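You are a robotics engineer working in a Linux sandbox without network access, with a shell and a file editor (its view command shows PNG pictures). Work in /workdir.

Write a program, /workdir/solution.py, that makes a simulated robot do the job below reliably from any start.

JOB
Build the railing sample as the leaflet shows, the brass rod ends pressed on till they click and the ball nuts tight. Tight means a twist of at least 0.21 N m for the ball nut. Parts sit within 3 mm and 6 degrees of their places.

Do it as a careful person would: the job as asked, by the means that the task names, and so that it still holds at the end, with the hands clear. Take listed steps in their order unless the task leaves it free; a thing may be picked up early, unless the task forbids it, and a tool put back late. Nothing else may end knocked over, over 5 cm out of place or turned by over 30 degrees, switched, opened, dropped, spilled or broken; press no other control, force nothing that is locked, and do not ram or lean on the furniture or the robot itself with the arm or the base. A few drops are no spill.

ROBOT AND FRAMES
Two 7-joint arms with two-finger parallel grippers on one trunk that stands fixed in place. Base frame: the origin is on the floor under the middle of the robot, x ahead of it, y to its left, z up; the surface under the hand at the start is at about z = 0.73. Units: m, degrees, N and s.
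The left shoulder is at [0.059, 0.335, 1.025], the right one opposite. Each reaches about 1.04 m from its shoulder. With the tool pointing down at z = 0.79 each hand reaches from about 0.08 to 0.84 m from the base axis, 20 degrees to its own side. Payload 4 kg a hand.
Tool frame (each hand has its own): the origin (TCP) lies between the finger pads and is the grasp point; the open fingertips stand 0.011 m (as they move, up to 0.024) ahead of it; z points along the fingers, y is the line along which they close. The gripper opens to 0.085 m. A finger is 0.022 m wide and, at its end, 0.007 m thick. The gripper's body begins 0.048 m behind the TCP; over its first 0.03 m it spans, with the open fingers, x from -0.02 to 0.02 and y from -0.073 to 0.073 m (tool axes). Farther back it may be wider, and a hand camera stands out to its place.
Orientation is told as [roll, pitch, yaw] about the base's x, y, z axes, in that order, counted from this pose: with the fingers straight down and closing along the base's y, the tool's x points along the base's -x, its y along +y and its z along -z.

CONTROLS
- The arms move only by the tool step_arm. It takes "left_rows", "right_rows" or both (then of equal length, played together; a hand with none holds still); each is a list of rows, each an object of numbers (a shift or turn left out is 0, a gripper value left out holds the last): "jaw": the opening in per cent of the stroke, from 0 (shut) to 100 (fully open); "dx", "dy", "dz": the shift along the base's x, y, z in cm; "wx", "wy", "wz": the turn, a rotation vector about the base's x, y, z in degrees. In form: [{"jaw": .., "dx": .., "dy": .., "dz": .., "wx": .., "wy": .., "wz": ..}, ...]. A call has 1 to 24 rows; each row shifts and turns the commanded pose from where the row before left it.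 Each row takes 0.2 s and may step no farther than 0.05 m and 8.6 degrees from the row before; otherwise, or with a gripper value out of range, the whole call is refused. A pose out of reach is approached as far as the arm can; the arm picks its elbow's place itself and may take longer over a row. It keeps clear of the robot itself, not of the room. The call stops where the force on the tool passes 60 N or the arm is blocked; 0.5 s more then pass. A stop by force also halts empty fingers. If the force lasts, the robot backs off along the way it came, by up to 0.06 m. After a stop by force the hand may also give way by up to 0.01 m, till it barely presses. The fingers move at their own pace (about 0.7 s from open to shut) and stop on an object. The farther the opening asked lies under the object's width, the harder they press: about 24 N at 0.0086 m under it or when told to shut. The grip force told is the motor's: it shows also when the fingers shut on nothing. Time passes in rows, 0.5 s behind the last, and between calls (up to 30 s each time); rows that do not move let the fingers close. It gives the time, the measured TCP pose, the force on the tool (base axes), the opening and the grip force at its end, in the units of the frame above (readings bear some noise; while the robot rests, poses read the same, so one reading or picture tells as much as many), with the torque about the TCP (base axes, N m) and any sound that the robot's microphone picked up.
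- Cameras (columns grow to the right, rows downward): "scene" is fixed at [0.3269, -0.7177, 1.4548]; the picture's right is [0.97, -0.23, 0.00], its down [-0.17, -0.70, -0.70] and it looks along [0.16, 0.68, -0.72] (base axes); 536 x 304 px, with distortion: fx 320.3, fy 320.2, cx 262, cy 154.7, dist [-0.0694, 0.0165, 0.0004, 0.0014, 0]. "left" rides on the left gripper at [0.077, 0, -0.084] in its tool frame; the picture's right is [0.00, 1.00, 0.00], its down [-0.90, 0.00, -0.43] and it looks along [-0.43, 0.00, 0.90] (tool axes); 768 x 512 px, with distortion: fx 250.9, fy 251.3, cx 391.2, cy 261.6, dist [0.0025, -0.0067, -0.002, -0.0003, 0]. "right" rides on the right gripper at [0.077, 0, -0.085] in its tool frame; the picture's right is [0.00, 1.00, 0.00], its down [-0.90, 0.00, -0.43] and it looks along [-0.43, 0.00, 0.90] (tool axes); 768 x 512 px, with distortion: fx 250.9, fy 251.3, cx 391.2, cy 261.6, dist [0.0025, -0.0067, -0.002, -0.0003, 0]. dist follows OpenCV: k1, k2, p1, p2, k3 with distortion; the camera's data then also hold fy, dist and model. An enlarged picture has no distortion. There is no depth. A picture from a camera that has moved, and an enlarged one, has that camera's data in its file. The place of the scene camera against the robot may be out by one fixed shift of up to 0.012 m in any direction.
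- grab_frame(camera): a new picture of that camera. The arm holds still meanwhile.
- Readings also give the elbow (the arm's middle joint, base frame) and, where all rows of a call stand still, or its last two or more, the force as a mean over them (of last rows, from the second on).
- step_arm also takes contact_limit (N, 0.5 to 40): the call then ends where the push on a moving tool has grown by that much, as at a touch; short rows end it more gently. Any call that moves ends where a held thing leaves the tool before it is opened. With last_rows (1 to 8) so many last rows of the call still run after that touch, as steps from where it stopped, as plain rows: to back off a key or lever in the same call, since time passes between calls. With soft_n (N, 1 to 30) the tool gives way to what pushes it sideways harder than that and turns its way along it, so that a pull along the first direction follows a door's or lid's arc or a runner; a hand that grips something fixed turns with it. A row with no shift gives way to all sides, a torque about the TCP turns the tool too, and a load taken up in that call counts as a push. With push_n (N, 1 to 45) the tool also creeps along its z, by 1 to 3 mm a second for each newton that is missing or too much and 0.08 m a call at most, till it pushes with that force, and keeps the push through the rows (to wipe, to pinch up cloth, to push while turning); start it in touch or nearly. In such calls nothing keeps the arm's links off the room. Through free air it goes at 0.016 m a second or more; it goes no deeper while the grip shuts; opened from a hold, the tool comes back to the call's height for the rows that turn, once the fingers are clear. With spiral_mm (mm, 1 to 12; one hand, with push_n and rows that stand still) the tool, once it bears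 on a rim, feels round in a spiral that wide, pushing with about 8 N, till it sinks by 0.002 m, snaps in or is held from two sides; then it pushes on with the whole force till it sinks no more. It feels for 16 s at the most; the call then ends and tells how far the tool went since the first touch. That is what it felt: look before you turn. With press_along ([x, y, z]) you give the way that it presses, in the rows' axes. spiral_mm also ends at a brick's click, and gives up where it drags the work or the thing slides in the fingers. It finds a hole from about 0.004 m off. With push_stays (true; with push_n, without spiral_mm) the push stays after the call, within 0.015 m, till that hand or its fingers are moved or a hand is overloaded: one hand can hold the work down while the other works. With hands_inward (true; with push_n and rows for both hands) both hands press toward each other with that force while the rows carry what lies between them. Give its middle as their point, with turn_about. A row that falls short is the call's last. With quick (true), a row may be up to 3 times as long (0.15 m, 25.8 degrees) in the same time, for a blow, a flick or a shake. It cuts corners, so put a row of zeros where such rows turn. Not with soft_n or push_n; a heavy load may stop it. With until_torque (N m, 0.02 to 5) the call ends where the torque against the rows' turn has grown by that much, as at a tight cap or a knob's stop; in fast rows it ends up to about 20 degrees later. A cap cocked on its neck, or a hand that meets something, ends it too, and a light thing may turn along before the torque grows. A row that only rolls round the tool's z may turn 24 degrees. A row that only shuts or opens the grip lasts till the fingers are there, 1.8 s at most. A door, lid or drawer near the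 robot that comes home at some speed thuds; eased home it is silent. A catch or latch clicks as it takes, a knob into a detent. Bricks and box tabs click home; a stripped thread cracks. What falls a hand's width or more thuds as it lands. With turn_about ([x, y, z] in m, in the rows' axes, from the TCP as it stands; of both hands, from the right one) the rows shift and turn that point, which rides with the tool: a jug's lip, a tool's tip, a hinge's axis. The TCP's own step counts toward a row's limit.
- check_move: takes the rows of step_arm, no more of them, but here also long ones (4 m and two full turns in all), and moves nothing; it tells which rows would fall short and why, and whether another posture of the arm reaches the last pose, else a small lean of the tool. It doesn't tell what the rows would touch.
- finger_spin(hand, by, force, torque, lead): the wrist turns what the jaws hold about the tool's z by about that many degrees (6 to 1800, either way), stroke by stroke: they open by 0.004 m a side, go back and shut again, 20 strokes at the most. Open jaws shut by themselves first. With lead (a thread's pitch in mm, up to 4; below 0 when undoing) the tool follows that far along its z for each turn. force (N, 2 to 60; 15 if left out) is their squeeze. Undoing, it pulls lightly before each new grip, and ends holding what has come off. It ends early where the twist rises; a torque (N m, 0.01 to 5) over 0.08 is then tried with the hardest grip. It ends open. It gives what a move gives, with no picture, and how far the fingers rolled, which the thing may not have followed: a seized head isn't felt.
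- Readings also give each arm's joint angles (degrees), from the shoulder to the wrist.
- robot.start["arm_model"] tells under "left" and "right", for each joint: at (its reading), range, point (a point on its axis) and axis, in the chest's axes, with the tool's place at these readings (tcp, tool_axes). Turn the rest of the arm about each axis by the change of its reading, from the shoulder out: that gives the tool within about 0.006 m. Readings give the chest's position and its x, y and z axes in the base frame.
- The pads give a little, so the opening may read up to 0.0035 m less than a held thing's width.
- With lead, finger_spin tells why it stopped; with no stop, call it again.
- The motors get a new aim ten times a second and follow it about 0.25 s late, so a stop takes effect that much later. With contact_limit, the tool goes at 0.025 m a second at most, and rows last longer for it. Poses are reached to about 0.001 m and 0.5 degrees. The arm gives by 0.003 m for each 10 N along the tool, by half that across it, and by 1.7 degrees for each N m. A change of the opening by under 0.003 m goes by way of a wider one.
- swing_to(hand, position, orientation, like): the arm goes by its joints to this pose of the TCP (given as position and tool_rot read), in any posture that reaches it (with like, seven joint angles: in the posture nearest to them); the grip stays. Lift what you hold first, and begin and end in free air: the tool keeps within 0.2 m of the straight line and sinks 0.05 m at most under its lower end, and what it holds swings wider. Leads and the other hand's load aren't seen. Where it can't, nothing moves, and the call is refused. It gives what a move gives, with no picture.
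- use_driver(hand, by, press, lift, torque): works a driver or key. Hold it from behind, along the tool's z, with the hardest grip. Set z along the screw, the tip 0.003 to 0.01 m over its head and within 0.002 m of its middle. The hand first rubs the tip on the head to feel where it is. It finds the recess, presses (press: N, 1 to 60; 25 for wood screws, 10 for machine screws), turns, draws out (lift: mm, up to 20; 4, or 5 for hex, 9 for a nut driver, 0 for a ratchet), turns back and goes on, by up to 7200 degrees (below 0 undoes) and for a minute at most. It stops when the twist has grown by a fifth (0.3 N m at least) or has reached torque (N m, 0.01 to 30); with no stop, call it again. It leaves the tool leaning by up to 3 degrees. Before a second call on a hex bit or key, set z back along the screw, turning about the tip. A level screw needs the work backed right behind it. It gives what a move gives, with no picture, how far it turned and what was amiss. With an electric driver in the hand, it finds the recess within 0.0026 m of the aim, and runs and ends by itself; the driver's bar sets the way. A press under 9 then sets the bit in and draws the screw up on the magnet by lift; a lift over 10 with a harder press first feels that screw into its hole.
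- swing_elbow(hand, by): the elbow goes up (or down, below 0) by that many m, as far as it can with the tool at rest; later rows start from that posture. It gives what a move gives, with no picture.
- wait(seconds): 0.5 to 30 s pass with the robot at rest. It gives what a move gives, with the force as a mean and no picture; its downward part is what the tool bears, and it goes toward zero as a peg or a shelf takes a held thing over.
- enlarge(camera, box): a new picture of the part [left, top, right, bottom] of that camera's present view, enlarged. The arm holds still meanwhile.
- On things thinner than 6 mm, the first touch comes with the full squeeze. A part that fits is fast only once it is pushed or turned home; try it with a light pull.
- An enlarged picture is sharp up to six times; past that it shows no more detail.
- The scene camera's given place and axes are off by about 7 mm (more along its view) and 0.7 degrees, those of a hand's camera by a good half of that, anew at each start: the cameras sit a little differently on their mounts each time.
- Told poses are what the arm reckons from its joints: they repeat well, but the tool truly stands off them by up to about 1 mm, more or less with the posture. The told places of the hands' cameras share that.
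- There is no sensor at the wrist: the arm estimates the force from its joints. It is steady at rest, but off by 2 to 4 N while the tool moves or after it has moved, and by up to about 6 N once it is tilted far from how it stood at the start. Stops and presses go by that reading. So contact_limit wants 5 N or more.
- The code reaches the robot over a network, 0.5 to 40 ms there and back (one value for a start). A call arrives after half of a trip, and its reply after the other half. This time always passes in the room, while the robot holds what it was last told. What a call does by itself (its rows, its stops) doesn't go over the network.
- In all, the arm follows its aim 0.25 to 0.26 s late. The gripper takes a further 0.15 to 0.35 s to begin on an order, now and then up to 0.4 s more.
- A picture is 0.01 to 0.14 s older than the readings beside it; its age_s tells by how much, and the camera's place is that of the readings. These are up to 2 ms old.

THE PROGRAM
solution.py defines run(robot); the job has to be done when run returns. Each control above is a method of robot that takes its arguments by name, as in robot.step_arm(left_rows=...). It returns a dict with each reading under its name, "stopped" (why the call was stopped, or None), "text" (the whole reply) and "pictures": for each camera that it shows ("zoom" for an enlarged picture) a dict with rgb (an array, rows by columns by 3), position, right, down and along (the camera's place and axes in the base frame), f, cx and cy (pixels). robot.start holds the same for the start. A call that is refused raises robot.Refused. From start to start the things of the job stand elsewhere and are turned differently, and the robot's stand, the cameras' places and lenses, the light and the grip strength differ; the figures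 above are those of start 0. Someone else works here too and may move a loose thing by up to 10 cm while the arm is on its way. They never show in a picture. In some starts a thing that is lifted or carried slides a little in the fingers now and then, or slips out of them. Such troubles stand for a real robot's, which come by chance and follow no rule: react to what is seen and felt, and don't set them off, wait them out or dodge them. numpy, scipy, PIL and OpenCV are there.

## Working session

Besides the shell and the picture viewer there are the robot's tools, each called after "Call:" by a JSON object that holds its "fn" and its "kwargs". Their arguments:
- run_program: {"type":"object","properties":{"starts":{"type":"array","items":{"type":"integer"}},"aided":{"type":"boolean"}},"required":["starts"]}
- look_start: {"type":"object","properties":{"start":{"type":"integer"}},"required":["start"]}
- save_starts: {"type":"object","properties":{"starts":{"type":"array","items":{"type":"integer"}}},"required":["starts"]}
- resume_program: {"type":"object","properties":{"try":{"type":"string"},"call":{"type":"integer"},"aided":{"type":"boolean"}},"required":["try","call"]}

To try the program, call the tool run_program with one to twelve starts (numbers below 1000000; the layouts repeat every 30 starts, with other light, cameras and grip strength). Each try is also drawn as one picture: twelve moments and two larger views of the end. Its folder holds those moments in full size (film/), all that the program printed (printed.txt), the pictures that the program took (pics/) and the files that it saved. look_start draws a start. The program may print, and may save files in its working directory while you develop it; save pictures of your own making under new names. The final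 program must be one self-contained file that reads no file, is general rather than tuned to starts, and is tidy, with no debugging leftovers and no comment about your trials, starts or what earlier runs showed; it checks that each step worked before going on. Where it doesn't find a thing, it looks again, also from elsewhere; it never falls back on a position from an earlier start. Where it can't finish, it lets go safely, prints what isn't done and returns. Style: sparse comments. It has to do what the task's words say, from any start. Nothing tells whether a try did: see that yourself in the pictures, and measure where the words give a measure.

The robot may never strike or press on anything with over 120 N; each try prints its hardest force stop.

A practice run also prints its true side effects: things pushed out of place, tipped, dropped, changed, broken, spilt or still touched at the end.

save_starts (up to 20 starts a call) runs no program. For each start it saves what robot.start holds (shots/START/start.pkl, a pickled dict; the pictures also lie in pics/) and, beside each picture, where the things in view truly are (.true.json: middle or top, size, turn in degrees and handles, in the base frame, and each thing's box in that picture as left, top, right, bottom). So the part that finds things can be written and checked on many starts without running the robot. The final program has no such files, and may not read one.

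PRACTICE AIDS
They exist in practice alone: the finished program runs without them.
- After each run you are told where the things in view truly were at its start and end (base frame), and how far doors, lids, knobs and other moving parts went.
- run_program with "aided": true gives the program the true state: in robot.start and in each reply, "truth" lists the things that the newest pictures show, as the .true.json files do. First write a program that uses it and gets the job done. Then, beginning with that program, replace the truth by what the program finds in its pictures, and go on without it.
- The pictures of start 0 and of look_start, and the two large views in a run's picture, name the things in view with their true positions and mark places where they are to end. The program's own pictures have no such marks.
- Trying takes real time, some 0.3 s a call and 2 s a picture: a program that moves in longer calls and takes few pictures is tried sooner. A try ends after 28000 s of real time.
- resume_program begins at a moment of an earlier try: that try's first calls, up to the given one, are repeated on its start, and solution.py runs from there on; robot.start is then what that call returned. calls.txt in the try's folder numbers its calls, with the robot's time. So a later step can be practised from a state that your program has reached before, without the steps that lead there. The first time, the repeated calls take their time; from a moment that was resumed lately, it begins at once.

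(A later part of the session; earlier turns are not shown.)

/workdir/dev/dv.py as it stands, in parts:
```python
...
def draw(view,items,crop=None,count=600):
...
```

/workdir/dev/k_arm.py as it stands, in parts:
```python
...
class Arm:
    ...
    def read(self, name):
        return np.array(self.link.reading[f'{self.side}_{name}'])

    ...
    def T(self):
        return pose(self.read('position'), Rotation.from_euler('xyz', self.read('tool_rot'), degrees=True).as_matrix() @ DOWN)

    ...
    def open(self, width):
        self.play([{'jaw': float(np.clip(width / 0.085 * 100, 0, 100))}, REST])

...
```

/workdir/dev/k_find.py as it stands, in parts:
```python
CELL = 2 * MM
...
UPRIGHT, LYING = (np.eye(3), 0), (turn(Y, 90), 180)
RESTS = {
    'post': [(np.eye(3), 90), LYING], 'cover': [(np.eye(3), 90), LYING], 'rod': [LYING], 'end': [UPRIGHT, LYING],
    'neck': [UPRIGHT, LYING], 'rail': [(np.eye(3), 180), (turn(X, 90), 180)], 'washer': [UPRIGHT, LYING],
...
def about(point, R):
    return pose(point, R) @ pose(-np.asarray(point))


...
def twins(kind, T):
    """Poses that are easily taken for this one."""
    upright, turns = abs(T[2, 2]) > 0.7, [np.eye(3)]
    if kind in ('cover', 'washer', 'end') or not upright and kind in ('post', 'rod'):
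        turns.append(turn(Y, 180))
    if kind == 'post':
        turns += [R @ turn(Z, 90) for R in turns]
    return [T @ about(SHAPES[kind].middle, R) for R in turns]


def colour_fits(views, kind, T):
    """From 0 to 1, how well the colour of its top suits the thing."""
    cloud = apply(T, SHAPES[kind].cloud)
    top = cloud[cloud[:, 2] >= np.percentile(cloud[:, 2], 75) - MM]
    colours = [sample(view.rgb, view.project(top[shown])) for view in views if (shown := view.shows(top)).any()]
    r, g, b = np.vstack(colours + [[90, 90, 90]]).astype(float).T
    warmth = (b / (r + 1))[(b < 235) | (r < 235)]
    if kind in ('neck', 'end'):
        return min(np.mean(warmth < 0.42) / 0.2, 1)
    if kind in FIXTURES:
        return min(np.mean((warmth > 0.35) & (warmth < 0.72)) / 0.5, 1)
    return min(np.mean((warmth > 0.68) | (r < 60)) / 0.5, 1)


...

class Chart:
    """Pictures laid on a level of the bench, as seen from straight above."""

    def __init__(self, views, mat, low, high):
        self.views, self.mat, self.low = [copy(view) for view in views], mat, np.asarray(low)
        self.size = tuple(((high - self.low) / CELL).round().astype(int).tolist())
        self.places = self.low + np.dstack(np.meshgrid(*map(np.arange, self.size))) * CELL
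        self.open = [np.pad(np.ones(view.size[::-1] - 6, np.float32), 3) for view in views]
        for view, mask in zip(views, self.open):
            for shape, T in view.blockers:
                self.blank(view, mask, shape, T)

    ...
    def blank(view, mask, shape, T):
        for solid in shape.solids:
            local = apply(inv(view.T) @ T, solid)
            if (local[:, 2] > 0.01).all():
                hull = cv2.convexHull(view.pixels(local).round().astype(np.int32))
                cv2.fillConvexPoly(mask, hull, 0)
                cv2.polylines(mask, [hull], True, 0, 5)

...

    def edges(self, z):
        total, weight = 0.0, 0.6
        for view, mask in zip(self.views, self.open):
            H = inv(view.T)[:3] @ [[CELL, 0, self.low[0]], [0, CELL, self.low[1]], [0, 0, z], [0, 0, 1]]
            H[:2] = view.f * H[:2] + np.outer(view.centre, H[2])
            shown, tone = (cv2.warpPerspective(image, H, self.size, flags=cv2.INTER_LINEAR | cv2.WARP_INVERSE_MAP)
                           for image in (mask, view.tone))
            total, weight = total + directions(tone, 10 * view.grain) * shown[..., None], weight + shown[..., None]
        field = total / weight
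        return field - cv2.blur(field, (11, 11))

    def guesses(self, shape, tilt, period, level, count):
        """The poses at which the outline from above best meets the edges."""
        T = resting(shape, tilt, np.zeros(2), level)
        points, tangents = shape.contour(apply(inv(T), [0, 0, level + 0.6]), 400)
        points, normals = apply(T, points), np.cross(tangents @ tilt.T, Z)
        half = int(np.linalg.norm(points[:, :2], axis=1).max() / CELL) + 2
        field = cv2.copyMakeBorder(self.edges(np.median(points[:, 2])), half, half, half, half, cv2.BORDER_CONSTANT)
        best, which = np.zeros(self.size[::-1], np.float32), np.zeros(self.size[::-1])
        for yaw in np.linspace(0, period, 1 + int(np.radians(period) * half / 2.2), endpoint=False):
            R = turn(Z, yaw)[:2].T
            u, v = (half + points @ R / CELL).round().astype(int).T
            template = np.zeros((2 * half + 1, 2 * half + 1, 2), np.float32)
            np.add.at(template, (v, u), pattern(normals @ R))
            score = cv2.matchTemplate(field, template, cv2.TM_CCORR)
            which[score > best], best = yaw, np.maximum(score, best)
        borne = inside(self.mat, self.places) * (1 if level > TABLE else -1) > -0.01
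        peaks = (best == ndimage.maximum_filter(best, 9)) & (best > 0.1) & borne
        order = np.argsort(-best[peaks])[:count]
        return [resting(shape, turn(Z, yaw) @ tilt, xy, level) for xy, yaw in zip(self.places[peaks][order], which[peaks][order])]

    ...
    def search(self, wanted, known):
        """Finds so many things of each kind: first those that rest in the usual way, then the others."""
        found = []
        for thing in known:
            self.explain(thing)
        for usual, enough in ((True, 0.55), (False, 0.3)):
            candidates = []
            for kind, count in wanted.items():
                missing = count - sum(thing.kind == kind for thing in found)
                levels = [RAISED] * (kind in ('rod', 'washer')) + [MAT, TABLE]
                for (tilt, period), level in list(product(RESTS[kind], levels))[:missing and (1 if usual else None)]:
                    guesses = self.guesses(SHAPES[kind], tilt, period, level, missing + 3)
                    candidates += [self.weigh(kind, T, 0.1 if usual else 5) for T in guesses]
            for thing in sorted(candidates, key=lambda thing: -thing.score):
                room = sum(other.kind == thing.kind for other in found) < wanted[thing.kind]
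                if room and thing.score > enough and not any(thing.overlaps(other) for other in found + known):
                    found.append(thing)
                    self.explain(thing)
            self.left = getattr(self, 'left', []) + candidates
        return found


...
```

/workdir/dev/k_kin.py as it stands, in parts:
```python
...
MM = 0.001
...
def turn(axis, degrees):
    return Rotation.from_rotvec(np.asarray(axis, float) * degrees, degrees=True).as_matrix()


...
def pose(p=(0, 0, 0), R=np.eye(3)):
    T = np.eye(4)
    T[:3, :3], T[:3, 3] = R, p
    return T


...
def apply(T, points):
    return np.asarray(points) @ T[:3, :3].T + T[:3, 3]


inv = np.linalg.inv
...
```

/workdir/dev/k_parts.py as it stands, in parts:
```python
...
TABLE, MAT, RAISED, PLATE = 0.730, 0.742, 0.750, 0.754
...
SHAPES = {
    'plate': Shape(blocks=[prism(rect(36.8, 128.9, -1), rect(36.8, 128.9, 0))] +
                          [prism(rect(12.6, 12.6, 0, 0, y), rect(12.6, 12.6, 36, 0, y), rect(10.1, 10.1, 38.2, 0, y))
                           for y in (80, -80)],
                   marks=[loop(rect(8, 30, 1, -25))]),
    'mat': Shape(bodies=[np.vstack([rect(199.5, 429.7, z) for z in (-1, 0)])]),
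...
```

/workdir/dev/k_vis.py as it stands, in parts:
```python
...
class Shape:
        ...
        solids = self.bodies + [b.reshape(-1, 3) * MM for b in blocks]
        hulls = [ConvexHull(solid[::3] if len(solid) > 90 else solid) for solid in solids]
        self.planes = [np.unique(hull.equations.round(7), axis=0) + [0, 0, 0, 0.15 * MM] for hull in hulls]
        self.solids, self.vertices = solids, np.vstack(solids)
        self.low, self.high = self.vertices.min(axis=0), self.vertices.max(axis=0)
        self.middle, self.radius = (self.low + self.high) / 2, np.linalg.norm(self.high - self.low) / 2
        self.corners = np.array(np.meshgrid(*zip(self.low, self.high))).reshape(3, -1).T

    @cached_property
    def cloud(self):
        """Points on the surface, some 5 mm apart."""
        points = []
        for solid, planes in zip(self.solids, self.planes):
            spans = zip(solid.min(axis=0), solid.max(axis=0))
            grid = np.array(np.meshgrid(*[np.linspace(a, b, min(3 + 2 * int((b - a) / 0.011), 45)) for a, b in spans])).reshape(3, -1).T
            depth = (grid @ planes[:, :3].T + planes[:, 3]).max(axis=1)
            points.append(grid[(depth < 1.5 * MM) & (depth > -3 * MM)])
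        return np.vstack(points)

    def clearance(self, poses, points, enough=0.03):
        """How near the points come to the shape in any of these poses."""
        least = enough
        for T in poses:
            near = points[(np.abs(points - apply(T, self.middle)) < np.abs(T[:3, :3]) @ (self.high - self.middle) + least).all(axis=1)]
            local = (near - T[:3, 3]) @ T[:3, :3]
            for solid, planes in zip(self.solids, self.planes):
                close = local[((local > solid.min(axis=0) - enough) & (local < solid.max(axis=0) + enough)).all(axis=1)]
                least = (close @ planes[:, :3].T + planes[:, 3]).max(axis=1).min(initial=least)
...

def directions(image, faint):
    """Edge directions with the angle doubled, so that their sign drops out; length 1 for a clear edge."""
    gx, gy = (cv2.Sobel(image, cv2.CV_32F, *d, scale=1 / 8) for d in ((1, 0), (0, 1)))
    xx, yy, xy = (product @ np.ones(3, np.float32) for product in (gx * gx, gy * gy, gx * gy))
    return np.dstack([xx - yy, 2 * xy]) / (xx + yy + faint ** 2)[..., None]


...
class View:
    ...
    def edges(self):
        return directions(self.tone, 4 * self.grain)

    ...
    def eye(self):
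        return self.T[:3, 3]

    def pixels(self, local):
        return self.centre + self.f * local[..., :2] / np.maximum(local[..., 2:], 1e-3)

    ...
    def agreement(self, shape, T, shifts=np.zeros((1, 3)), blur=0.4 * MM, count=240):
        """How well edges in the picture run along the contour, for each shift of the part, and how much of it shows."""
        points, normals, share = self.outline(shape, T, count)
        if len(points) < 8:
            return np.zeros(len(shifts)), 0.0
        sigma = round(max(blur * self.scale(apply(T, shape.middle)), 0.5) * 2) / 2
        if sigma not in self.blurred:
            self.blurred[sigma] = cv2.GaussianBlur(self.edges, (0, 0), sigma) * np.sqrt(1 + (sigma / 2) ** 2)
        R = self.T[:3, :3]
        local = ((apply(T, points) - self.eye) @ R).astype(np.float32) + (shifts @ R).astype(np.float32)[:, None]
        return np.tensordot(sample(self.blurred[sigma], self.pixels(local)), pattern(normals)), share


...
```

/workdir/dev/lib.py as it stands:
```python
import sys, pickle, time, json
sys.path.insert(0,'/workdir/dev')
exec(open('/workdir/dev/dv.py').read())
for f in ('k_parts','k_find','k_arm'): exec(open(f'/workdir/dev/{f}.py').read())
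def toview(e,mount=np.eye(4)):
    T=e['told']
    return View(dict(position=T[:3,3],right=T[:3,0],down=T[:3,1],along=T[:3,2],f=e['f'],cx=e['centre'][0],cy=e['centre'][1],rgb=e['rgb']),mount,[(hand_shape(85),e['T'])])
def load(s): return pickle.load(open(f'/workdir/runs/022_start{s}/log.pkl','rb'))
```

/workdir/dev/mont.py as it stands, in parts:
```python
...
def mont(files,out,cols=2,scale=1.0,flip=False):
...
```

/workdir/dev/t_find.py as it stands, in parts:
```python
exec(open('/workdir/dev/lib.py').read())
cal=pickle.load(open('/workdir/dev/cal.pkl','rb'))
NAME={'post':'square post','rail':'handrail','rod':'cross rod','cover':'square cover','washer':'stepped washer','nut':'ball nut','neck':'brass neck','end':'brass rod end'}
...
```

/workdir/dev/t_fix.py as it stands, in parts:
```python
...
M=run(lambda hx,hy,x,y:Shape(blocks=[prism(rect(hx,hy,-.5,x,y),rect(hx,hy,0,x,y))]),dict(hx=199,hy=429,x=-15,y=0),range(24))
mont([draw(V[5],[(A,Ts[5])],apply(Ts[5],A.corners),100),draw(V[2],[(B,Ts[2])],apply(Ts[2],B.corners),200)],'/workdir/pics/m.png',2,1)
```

```bash
cd /workdir; python3 - <<'E'
s=open('dev/k_find.py').read()
s=s.replace("""    r, g, b = np.vstack(colours + [[90, 90, 90]]).astype(float).T
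    warmth = (b / (r + 1))[(b < 235) | (r < 235)]
""","""    r, _, b = np.vstack(colours + [[90, 90, 90]]).astype(float).T
    warmth = b / (r + 1)
""").replace("return min(np.mean(warmth < 0.42) / 0.2, 1)","return min(np.mean((warmth < 0.42)[b < 200]) / 0.2, 1)")
open('dev/k_find.py','w').write(s)
E
cat > dev/par.sh <<'E'
export OMP_NUM_THREADS=1 OPENBLAS_NUM_THREADS=1
(python3 $1 0 1 2 3 4 > /tmp/a.txt 2>&1 &  python3 $1 5 6 7 8 9 > /tmp/b.txt 2>&1; wait); cat /tmp/a.txt /tmp/b.txt
E
sh dev/par.sh dev/t_find.py
```

```text
0 44s [-0.016 -0.001] post 0.55y-2 0.39y88 | cover 0.71t180/0 0.67 | rod 0.36@-0.21,-0.32t91 0.33@-0.22,-0.33t92 0.30@-0.21,0.20t90 | end 0.69 0.66 0.65@-0.07,-0.11 | neck 0.80 0.68 | rail 0.77 | washer 0.66t180/0 0.66t180/0 | nut 0.59 0.56 | rack 0.48 | block 0.81 0.80
      false: end 0.76@-0.15,-0.39 washer 0.60@-0.14,-0.39 end 0.58@-0.20,-0.08t180 neck 0.56@-0.14,-0.23
1 38s [-0.015  0.   ] post 0.76 0.68 | cover 0.63 0.61t180/0 | rod 0.39@-0.11,0.25t91 0.33@-0.05,0.25t91 0.31@-0.22,-0.11t90 | end 0.85 0.84@-0.19,-0.22 0.75 | neck 0.85 0.78 | rail 0.86 | washer 0.66 0.65 | nut 0.66 0.54e13t4/0 | rack 0.48 | block 0.81 0.80
      false: end 0.79@0.08,-0.08t180 end 0.67@0.14,0.04t180 neck 0.55@0.16,-0.23 nut 0.54@-0.04,-0.20
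2 39s [-0.016 -0.   ] post 0.51 MISSING | cover 0.58e3 0.58 | rod 0.39@-0.11,0.25t91 0.33@-0.06,0.25t92 MISSING | end 0.81@-0.18,-0.28 0.79 0.79 | neck 0.77 0.73 | rail 0.82 | washer 0.72t180/0 0.65t180/0 | nut 0.67 0.58 | rack 0.45 | block 0.79 0.40
      false: end 0.60@-0.19,-0.39t180 washer 0.60@-0.18,-0.39 neck 0.56@0.01,-0.30 nut 0.56@-0.04,-0.27
3 37s [-0.014  0.   ] post 0.66 0.57@0.02,-0.53t90 | cover 0.68t180/0 0.65 | rod 0.45e9 0.43@-0.05,0.25t94 0.33@0.04,-0.57t88 | end 0.82 0.73@-0.11,-0.07 0.73 | neck 0.80 0.78 | rail 0.80 | washer 0.64 0.63 | nut 0.68 0.66 | rack 0.50 | block 0.77 0.76
      false: end 0.66@0.10,-0.34 end 0.64@0.15,-0.24 neck 0.58@-0.10,-0.07 cover 0.57@-0.09,0.33t180
4 35s [-0.014 -0.001] post 0.70 0.66 | cover 0.68t180/0 0.61t180/0 | rod 0.44@-0.11,0.25t91 0.32@-0.21,-0.33t90 0.31@-0.22,-0.34t89 | end 0.81 0.71@-0.16,-0.15 0.63e8t173/0 | neck 0.84 0.78 | rail 0.85 | washer 0.74 0.71t180/0 | nut 0.59 0.41e4t70/77 | rack 0.49 | block 0.80 0.80
      false: end 0.71@0.08,-0.08 end 0.70@-0.20,-0.21t180 neck 0.63@0.05,-0.24 nut 0.58@-0.04,-0.20
5 44s [-0.015 -0.   ] post 0.57 0.54 | cover 0.67 0.59 | rod  MISSING | end 0.74 0.74 0.70@-0.16,-0.15t180 | neck 0.77 0.74 | rail 0.84 | washer 0.67t180/0 0.66t180/0 | nut 0.59 0.52 | rack 0.47 | block 0.78 0.77
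      false: end 0.65@0.09,-0.33t180 washer 0.56@0.15,-0.04 end 0.56@0.15,-0.04t180 nut 0.55@-0.04,-0.20
6 37s [-0.015 -0.   ] post 0.65 0.56 | cover 0.68 0.65 | rod 0.37@-0.11,0.25t92 MISSING | end 0.76e3 0.75@0.01,-0.42 0.77 | neck 0.81 0.80 | rail 0.89 | washer 0.76t180/0 0.67 | nut 0.71 0.45 | rack 0.50 | block 0.81 0.80
      false: end 0.73@0.08,-0.27 end 0.70@0.12,-0.39 washer 0.60@0.09,-0.03 washer 0.56@0.12,-0.39
7 37s [-0.014  0.   ] post 0.65 0.58 | cover 0.76 0.71 | rod  MISSING | end 0.73 0.71e5t180/0 0.68@-0.17,-0.19t180 | neck 0.80 0.48@-0.10,-0.27t5 | rail 0.80 | washer 0.71t180/0 0.68t180/0 | nut 0.58t8/0 0.38t5/0 | rack 0.50 | block 0.81 0.81
      false: end 0.69@0.01,-0.32 neck 0.66 end 0.62@-0.10,-0.26 nut 0.58@-0.04,-0.20
8 44s [-0.015 -0.   ] post 0.63 0.53 | cover 0.66t180/0 0.62t180/0 | rod 0.36@-0.22,-0.19t89 0.32@-0.21,-0.10t88 0.32@-0.22,-0.19t89 | end 0.82@-0.15,-0.18t180 0.79 0.79@-0.13,-0.40 | neck 0.76 0.46@-0.07,0.06 | rail 0.84 | washer 0.72t180/0 0.69t180/0 | nut 0.63 0.55 | rack 0.46 | block 0.82 0.80
      false: neck 0.82 end 0.72 post 0.65@0.25,-0.13t90 nut 0.58@-0.04,-0.20
9 46s [-0.016 -0.   ] post 0.64 0.41 | cover 0.62t180/0 0.45e10t3/16y-2 | rod 0.44@-0.11,0.32t91 0.31@-0.22,0.17t88 MISSING | end 0.76 0.63e4t180/0 0.59@0.04,-0.48t84 | neck 0.76 0.69 | rail 0.84 | washer 0.64 0.64 | nut 0.49 0.46 | rack 0.50 | block 0.71 0.70
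      false: end 0.70@-0.07,-0.15t180 cover 0.59@0.23,0.11t179 nut 0.55@-0.04,-0.20 washer 0.50@-0.08,-0.15
```

```bash
cd /workdir; python3 - <<'E'
exec(open('/workdir/dev/lib.py').read())
cal=pickle.load(open('/workdir/dev/cal.pkl','rb'))
ims=[]
for s,k,kind,Tf in ((5,2,'rod',lambda P:pose(P[:3,3]*[1,1,0]+[-.06,.385,.759],turn(X,90))),(2,4,'post',lambda P:pose([0.736,-0.09,MAT],turn(Z,0))),(7,5,'neck',lambda P:pose([0.349,-0.132,MAT]))):
    d=load(s); P=cal[s]['left'][1]; S=SHAPES[kind]; T=Tf(P)
    if kind!='rod':
        u=min([u for u in d['log'][9]['truth'] if kind in u['name']],key=lambda u:np.linalg.norm(np.array(u['centre'][:2])-T[:2,3])); T=pose(np.r_[u['centre'][:2],MAT],turn(Z,u['yaw']))
    V=[toview(e,cal[s][e['side']][0]) for e in d['log'] if e['tag'][:3]=='sur']
    print(kind,[tuple(np.r_[v.agreement(S,T)].round(2).tolist()) for v in V],[round(v.grain,3) for v in V])
    v=V[k]; c=apply(T,S.corners*1.1)
    ims.append(draw(v,[(S,T)],c,120)); w=copy(v); w.rgb=np.repeat((np.linalg.norm(v.edges,axis=2)**1.33*255).astype('u1')[...,None],3,2); ims.append(draw(w,[(S,T)],c,120))
mont(ims,'/workdir/pics/m.png',2,0.9)
E
```

```text
rod [(0.42, 0.51), (0.42, 1.0), (0.48, 1.0), (0.4, 0.26), (0.0, 0.0), (0.0, 0.0), (0.0, 0.0), (0.0, 0.0)] [0.071, 0.072, 0.077, 0.07, 0.08, 0.085, 0.085, 0.083]
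post [(0.17, 0.95), (0.0, 0.0), (0.0, 0.0), (0.0, 0.0), (0.42, 1.0), (0.37, 0.57), (0.0, 0.0), (0.0, 0.0)] [0.089, 0.09, 0.091, 0.087, 0.059, 0.059, 0.06, 0.062]
neck [(0.0, 0.0), (0.0, 0.0), (0.0, 0.0), (0.0, 0.0), (0.81, 1.0), (0.72, 1.0), (0.0, 0.0), (0.0, 0.0)] [0.059, 0.064, 0.066, 0.063, 0.065, 0.068, 0.067, 0.067]
```

View /workdir/pics/m.png

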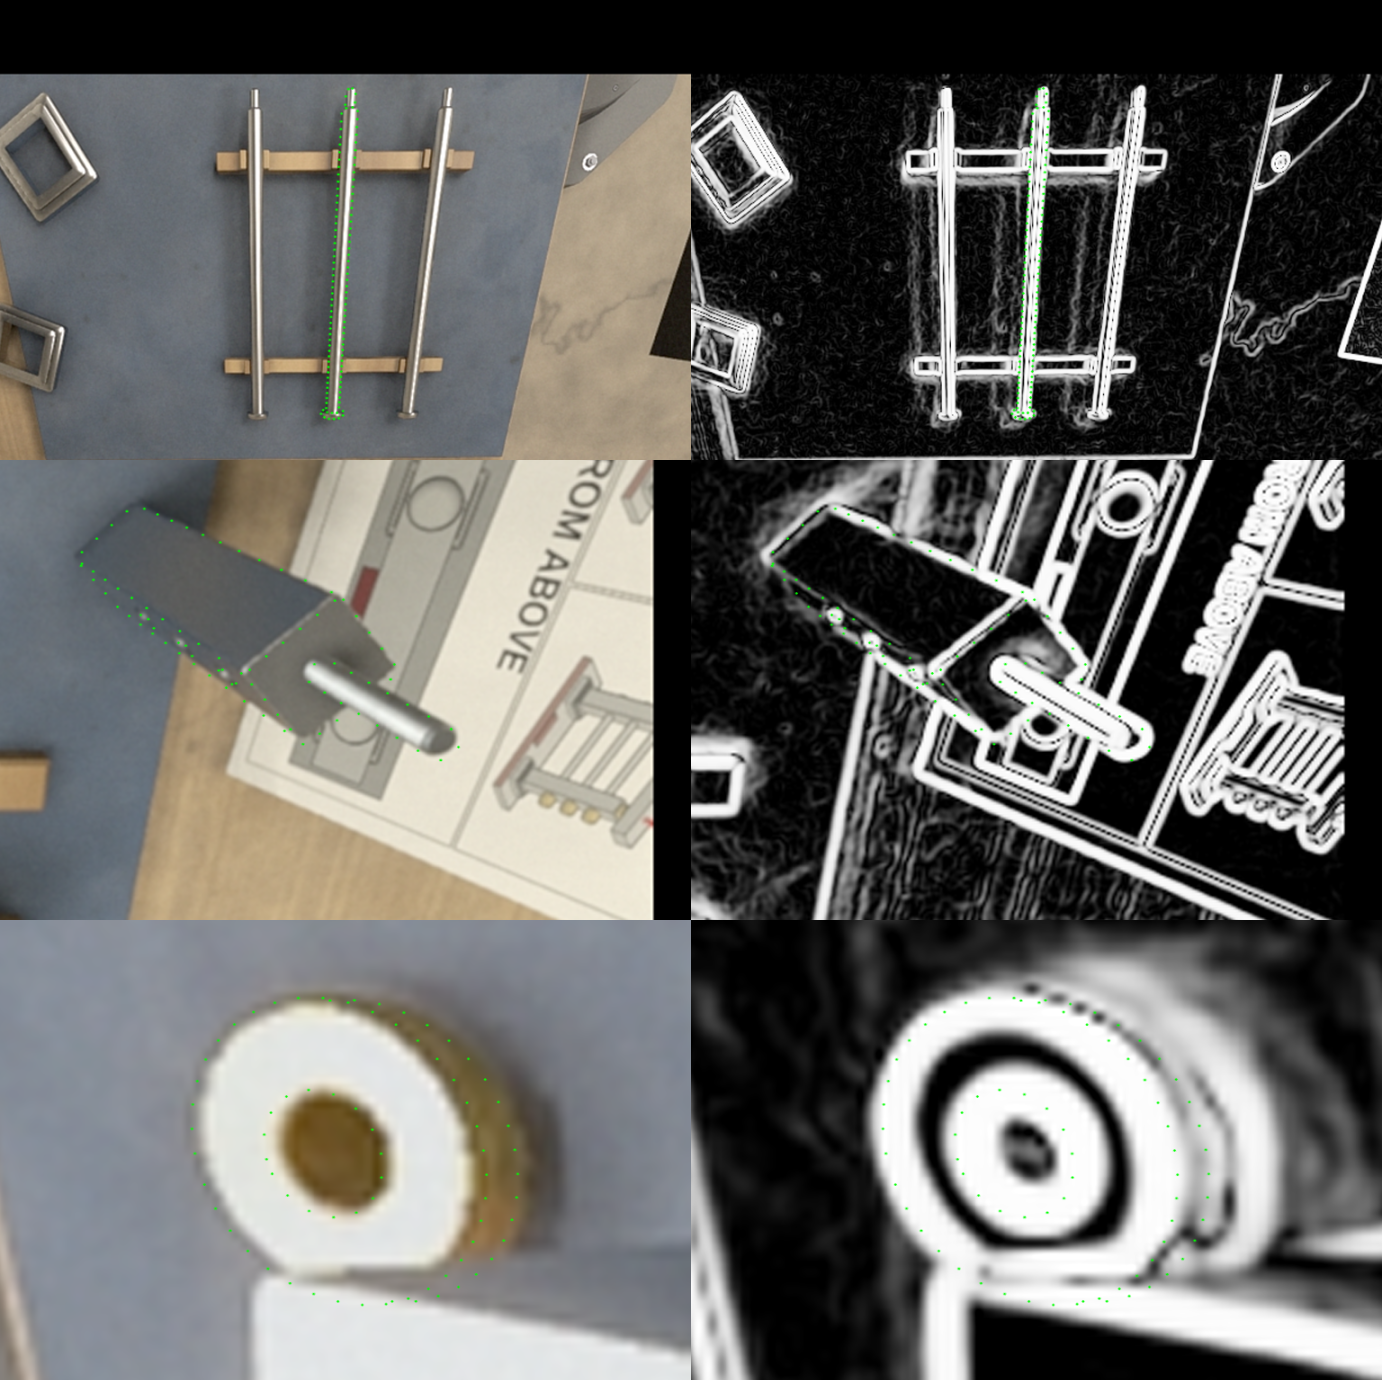

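```bash
cd /workdir; python3 - <<'E'
s=open('dev/k_vis.py').read()
s=s.replace('''    return np.dstack([xx - yy, 2 * xy]) / (xx + yy + faint ** 2)[..., None]''','''    peak = cv2.dilate(xx + yy, cv2.getStructuringElement(cv2.MORPH_ELLIPSE, (wide, wide)))
    return np.dstack([xx - yy, 2 * xy]) / (peak + faint ** 2)[..., None]''').replace('def directions(image, faint):','def directions(image, faint, wide):').replace('directions(self.tone, 4 * self.grain)','directions(self.tone, 3 * self.grain, 5)').replace('np.sqrt(1 + (sigma / 2) ** 2)','np.sqrt(1 + (sigma / 1.2) ** 2)')
open('dev/k_vis.py','w').write(s)
s=open('dev/k_find.py').read()
i,j=s.index("        self.open = [np.pad"),s.index("    def edges(self, z)")
s=s[:i]+'''        self.free = np.ones(self.size[::-1], np.uint8)
        self.open = [np.pad(np.ones(view.size[::-1] - 6, np.float32), 3) for view in views]
        for view, mask in zip(views, self.open):
            for shape, T in view.blockers:
                for local in (apply(inv(view.T) @ T, solid) for solid in shape.solids):
                    if (local[:, 2] > 0.01).all():
                        blank(mask, view.pixels(local))

    def explain(self, thing):
        """Takes a thing that is known out of the search."""
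        for view in self.views:
            view.blockers = view.blockers + [(thing.shape, thing.T)]
        if thing.kind != 'rack':
            blank(self.free, (apply(thing.T, thing.shape.vertices)[:, :2] - self.low) / CELL)

'''+s[j:]
s=s.replace('''class Chart:''','''def blank(mask, points):
    cv2.fillConvexPoly(mask, cv2.convexHull(points.round().astype(np.int32)), 0)


class Chart:''')
s=s.replace("directions(tone, 10 * view.grain)","directions(tone, 6 * view.grain, 3)").replace("& (best > 0.1) & borne","& (best > 0.05) & borne & (self.free > 0)")
s=s.replace("'rod': [LYING]","'rod': [(turn(Y, 90), 360)]").replace("'post': [(np.eye(3), 90), LYING]","'post': [(np.eye(3), 90), (turn(Y, 90), 360)]")
s=s.replace("""    upright, turns = abs(T[2, 2]) > 0.7, [np.eye(3)]
    if kind in ('cover', 'washer', 'end') or not upright and kind in ('post', 'rod'):
        turns.append(turn(Y, 180))
    if kind == 'post':
        turns += [R @ turn(Z, 90) for R in turns]
    return [T @ about(SHAPES[kind].middle, R) for R in turns]
""","""    other = {'post': Z * 90, 'cover': Y * 180, 'washer': Y * 180, 'end': Y * 180}.get(kind)
    return [T] if other is None else [T, T @ about(SHAPES[kind].middle, turn(other, 1))]
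""")
s=s.replace("((True, 0.55), (False, 0.3))","((True, 0.45), (False, 0.25))")
open('dev/k_find.py','w').write(s)
E
sh dev/par.sh dev/t_find.py
```

```text
0 67s [-0.016 -0.001] post 0.43 MISSING | cover 0.48e3t180/0 0.45 | rod 0.34@-0.12,0.03t87 MISSING | end 0.56 0.49 0.47@-0.07,-0.11 | neck 0.46 0.36 | rail 0.56 | washer 0.42e7t178/0 0.40e7t176/0 | nut 0.43 0.41 | rack 0.38 | block 0.69 0.54
      false: end 0.46@-0.15,-0.39 washer 0.40@0.16,-0.15t175 end 0.37@-0.20,-0.08 cover 0.35@-0.02,0.24t180
1 52s [-0.015  0.   ] post 0.57 0.50 | cover 0.48t175/0 0.44e3t179/0 | rod 0.26@-0.15,0.04t90 MISSING | end 0.64 0.57@-0.19,-0.22 MISSING | neck 0.63 0.58 | rail 0.69 | washer 0.40 0.39e5t178/0 | nut 0.51 0.41 | rack 0.36 | block 0.67 0.53
      false: end 0.55@0.08,-0.08t180 end 0.41@0.14,0.04t180 rod 0.38@-0.15,-0.03t92 washer 0.37@0.08,-0.08
2 60s [-0.016 -0.   ] post  MISSING | cover 0.43e3 0.43 | rod 0.35@-0.12,0.03t89 0.25@0.18,-0.33t91 MISSING | end 0.60 0.56@-0.18,-0.28 0.53 | neck 0.54 0.47 | rail 0.63 | washer 0.46 0.43e8t179/0 | nut 0.56 0.48 | rack 0.33 | block 0.65 0.31
      false: end 0.41@0.11,0.03t180 rod 0.36@-0.12,-0.03t90 nut 0.35@-0.04,-0.20 neck 0.35@0.01,-0.30
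3 57s [-0.014  0.   ] post 0.48 0.50t90/91 | cover 0.49 0.48t180/0 | rod 0.40@-0.16,0.22t91 0.40e14 MISSING | end 0.61 0.53 0.52@-0.10,-0.07 | neck 0.60 0.58 | rail 0.63 | washer 0.43e6t177/0 0.40t4/0 | nut 0.53 0.50 | rack  MISSING | block 0.60 0.52
      false: end 0.48@0.10,-0.34t180 end 0.45@0.15,-0.24 post 0.42@0.02,-0.53t90 washer 0.38e3
4 60s [-0.014 -0.001] post 0.58 0.48 | cover 0.55e3t171/0 0.53e3t172/0 | rod  MISSING | end 0.55 0.48@-0.16,-0.16 0.46e8t173/0 | neck 0.61 0.46t5/0 | rail 0.59 | washer 0.48 0.43e8t179/0 | nut 0.45 0.38t76/77 | rack 0.35 | block 0.66 0.53
      false: end 0.52@0.08,-0.08t180 end 0.45@-0.20,-0.21t97 rod 0.42@-0.12,0.06t88 washer 0.40@0.08,-0.08
5 69s [-0.015 -0.   ] post 0.43 0.41 | cover 0.45 0.43 | rod 0.25@-0.10,-0.01t89 MISSING | end 0.55 0.50 0.47@-0.16,-0.15 | neck 0.57 0.57 | rail 0.66 | washer 0.44 0.42 | nut 0.49 0.40 | rack 0.35 | block 0.64 0.54
      false: washer 0.43@0.15,-0.04 rod 0.41@-0.09,0.06t90 end 0.40@0.09,-0.33t180 rod 0.40@-0.10,0.01t92
6 65s [-0.015 -0.   ] post 0.51 0.42 | cover 0.47e3t176/0 0.46t3/0 | rod 0.42@-0.09,-0.03t91 0.40@-0.09,-0.03t89 0.33e7 | end 0.54@0.01,-0.42 0.49e4 0.55 | neck 0.59 0.59 | rail 0.71 | washer 0.47e5t169/0 0.42 | nut 0.54 0.32e11 | rack 0.35 | block 0.68 0.56
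      false: end 0.49@0.08,-0.27 end 0.44@0.12,-0.39 rod 0.42@-0.09,-0.08t90 washer 0.42@0.09,-0.03t180
7 62s [-0.014  0.   ] post 0.49 0.44 | cover 0.51e5t180/0 0.50 | rod 0.29@0.04,0.04t89 0.27e7 MISSING | end 0.56 0.53e5 0.49@-0.18,-0.19t10 | neck 0.51 0.31@-0.10,-0.26 | rail 0.59 | washer 0.48t175/0 0.44t178/0 | nut 0.45t8/0 0.26e9t72/0 | rack 0.38 | block 0.68 0.55
      false: end 0.48@-0.10,-0.26t6 neck 0.46t4/0 washer 0.45@-0.18,-0.19t12 end 0.43@-0.10,-0.26
8 64s [-0.015 -0.   ] post 0.47 0.38 | cover 0.48 0.47t180/0 | rod 0.31@-0.12,0.03t90 0.30@-0.12,0.03t90 MISSING | end 0.51@-0.13,-0.40 0.46e3 0.46e4 | neck 0.54 0.47 | rail 0.68 | washer 0.45 0.44t4/0 | nut 0.45t3/0 0.40 | rack 0.35 | block 0.65 0.54
      false: end 0.44@-0.15,-0.18t180 end 0.43@0.11,0.06t180 rod 0.37@-0.12,-0.02t90 washer 0.36@0.10,-0.38t178
9 72s [-0.016 -0.   ] post 0.51 MISSING | cover 0.45t6/0 0.42@-0.03,0.33t176 | rod 0.38@-0.12,0.03t90 0.32@-0.11,0.32t91 0.27@-0.22,0.47t90 | end 0.55 0.47e4 0.53@-0.07,-0.15t173 | neck 0.54 0.31@0.04,-0.49t7 | rail 0.64 | washer 0.44e6t173/0 0.40e8t179/0 | nut 0.40 0.39 | rack  MISSING | block 0.61 0.49
      false: end 0.43@0.15,-0.32t180 neck 0.42 end 0.42@0.04,-0.48t9 end 0.41@0.04,-0.48t92
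```

```bash
cd /workdir; python3 - <<'E'
s=open('dev/k_vis.py').read()
s=s.replace('''    @cached_property
    def grain''','''    @cached_property
    def salience(self):
        """From 0 to 1, how much each pixel stands out from the ground around it; shadows count little."""
        shrink = min(self.eye[2] - 0.74, 1) / self.f / (4 * MM)
        small = cv2.resize(self.rgb, None, fx=shrink, fy=shrink, interpolation=cv2.INTER_AREA)
        ground = cv2.resize(cv2.medianBlur(small, 35), self.size.tolist()).astype(np.float32)
        r, g, b = np.log(self.tone ** 2 / (ground + 8)).transpose(2, 0, 1)
        odd = (((b - r) / 0.16) ** 2 + ((b + r - 2 * g) / 0.25) ** 2 + (g / np.where(g > 0, 0.35, 0.7)) ** 2) ** 2
        return (odd / (1 + odd)).astype(np.float32)

    @cached_property
    def grain''')
open('dev/k_vis.py','w').write(s)
E
python3 - <<'E'
exec(open('/workdir/dev/lib.py').read())
cal=pickle.load(open('/workdir/dev/cal.pkl','rb'))
ims=[]
for s,k in ((9,0),(9,2),(9,6),(2,4),(7,4),(7,5),(3,6),(5,5),(0,0)):
    e=[e for e in load(s)['log'] if e['tag'][:3]=='sur'][k]; v=toview(e,cal[s][e['side']][0])
    im=v.rgb[:,:,::-1]*0.45; im[...,1]+=140*v.salience; ims.append(im.astype('u1'))
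mont(ims,'/workdir/pics/m.png',3,0.68)
E
```

```text
(no output)
```

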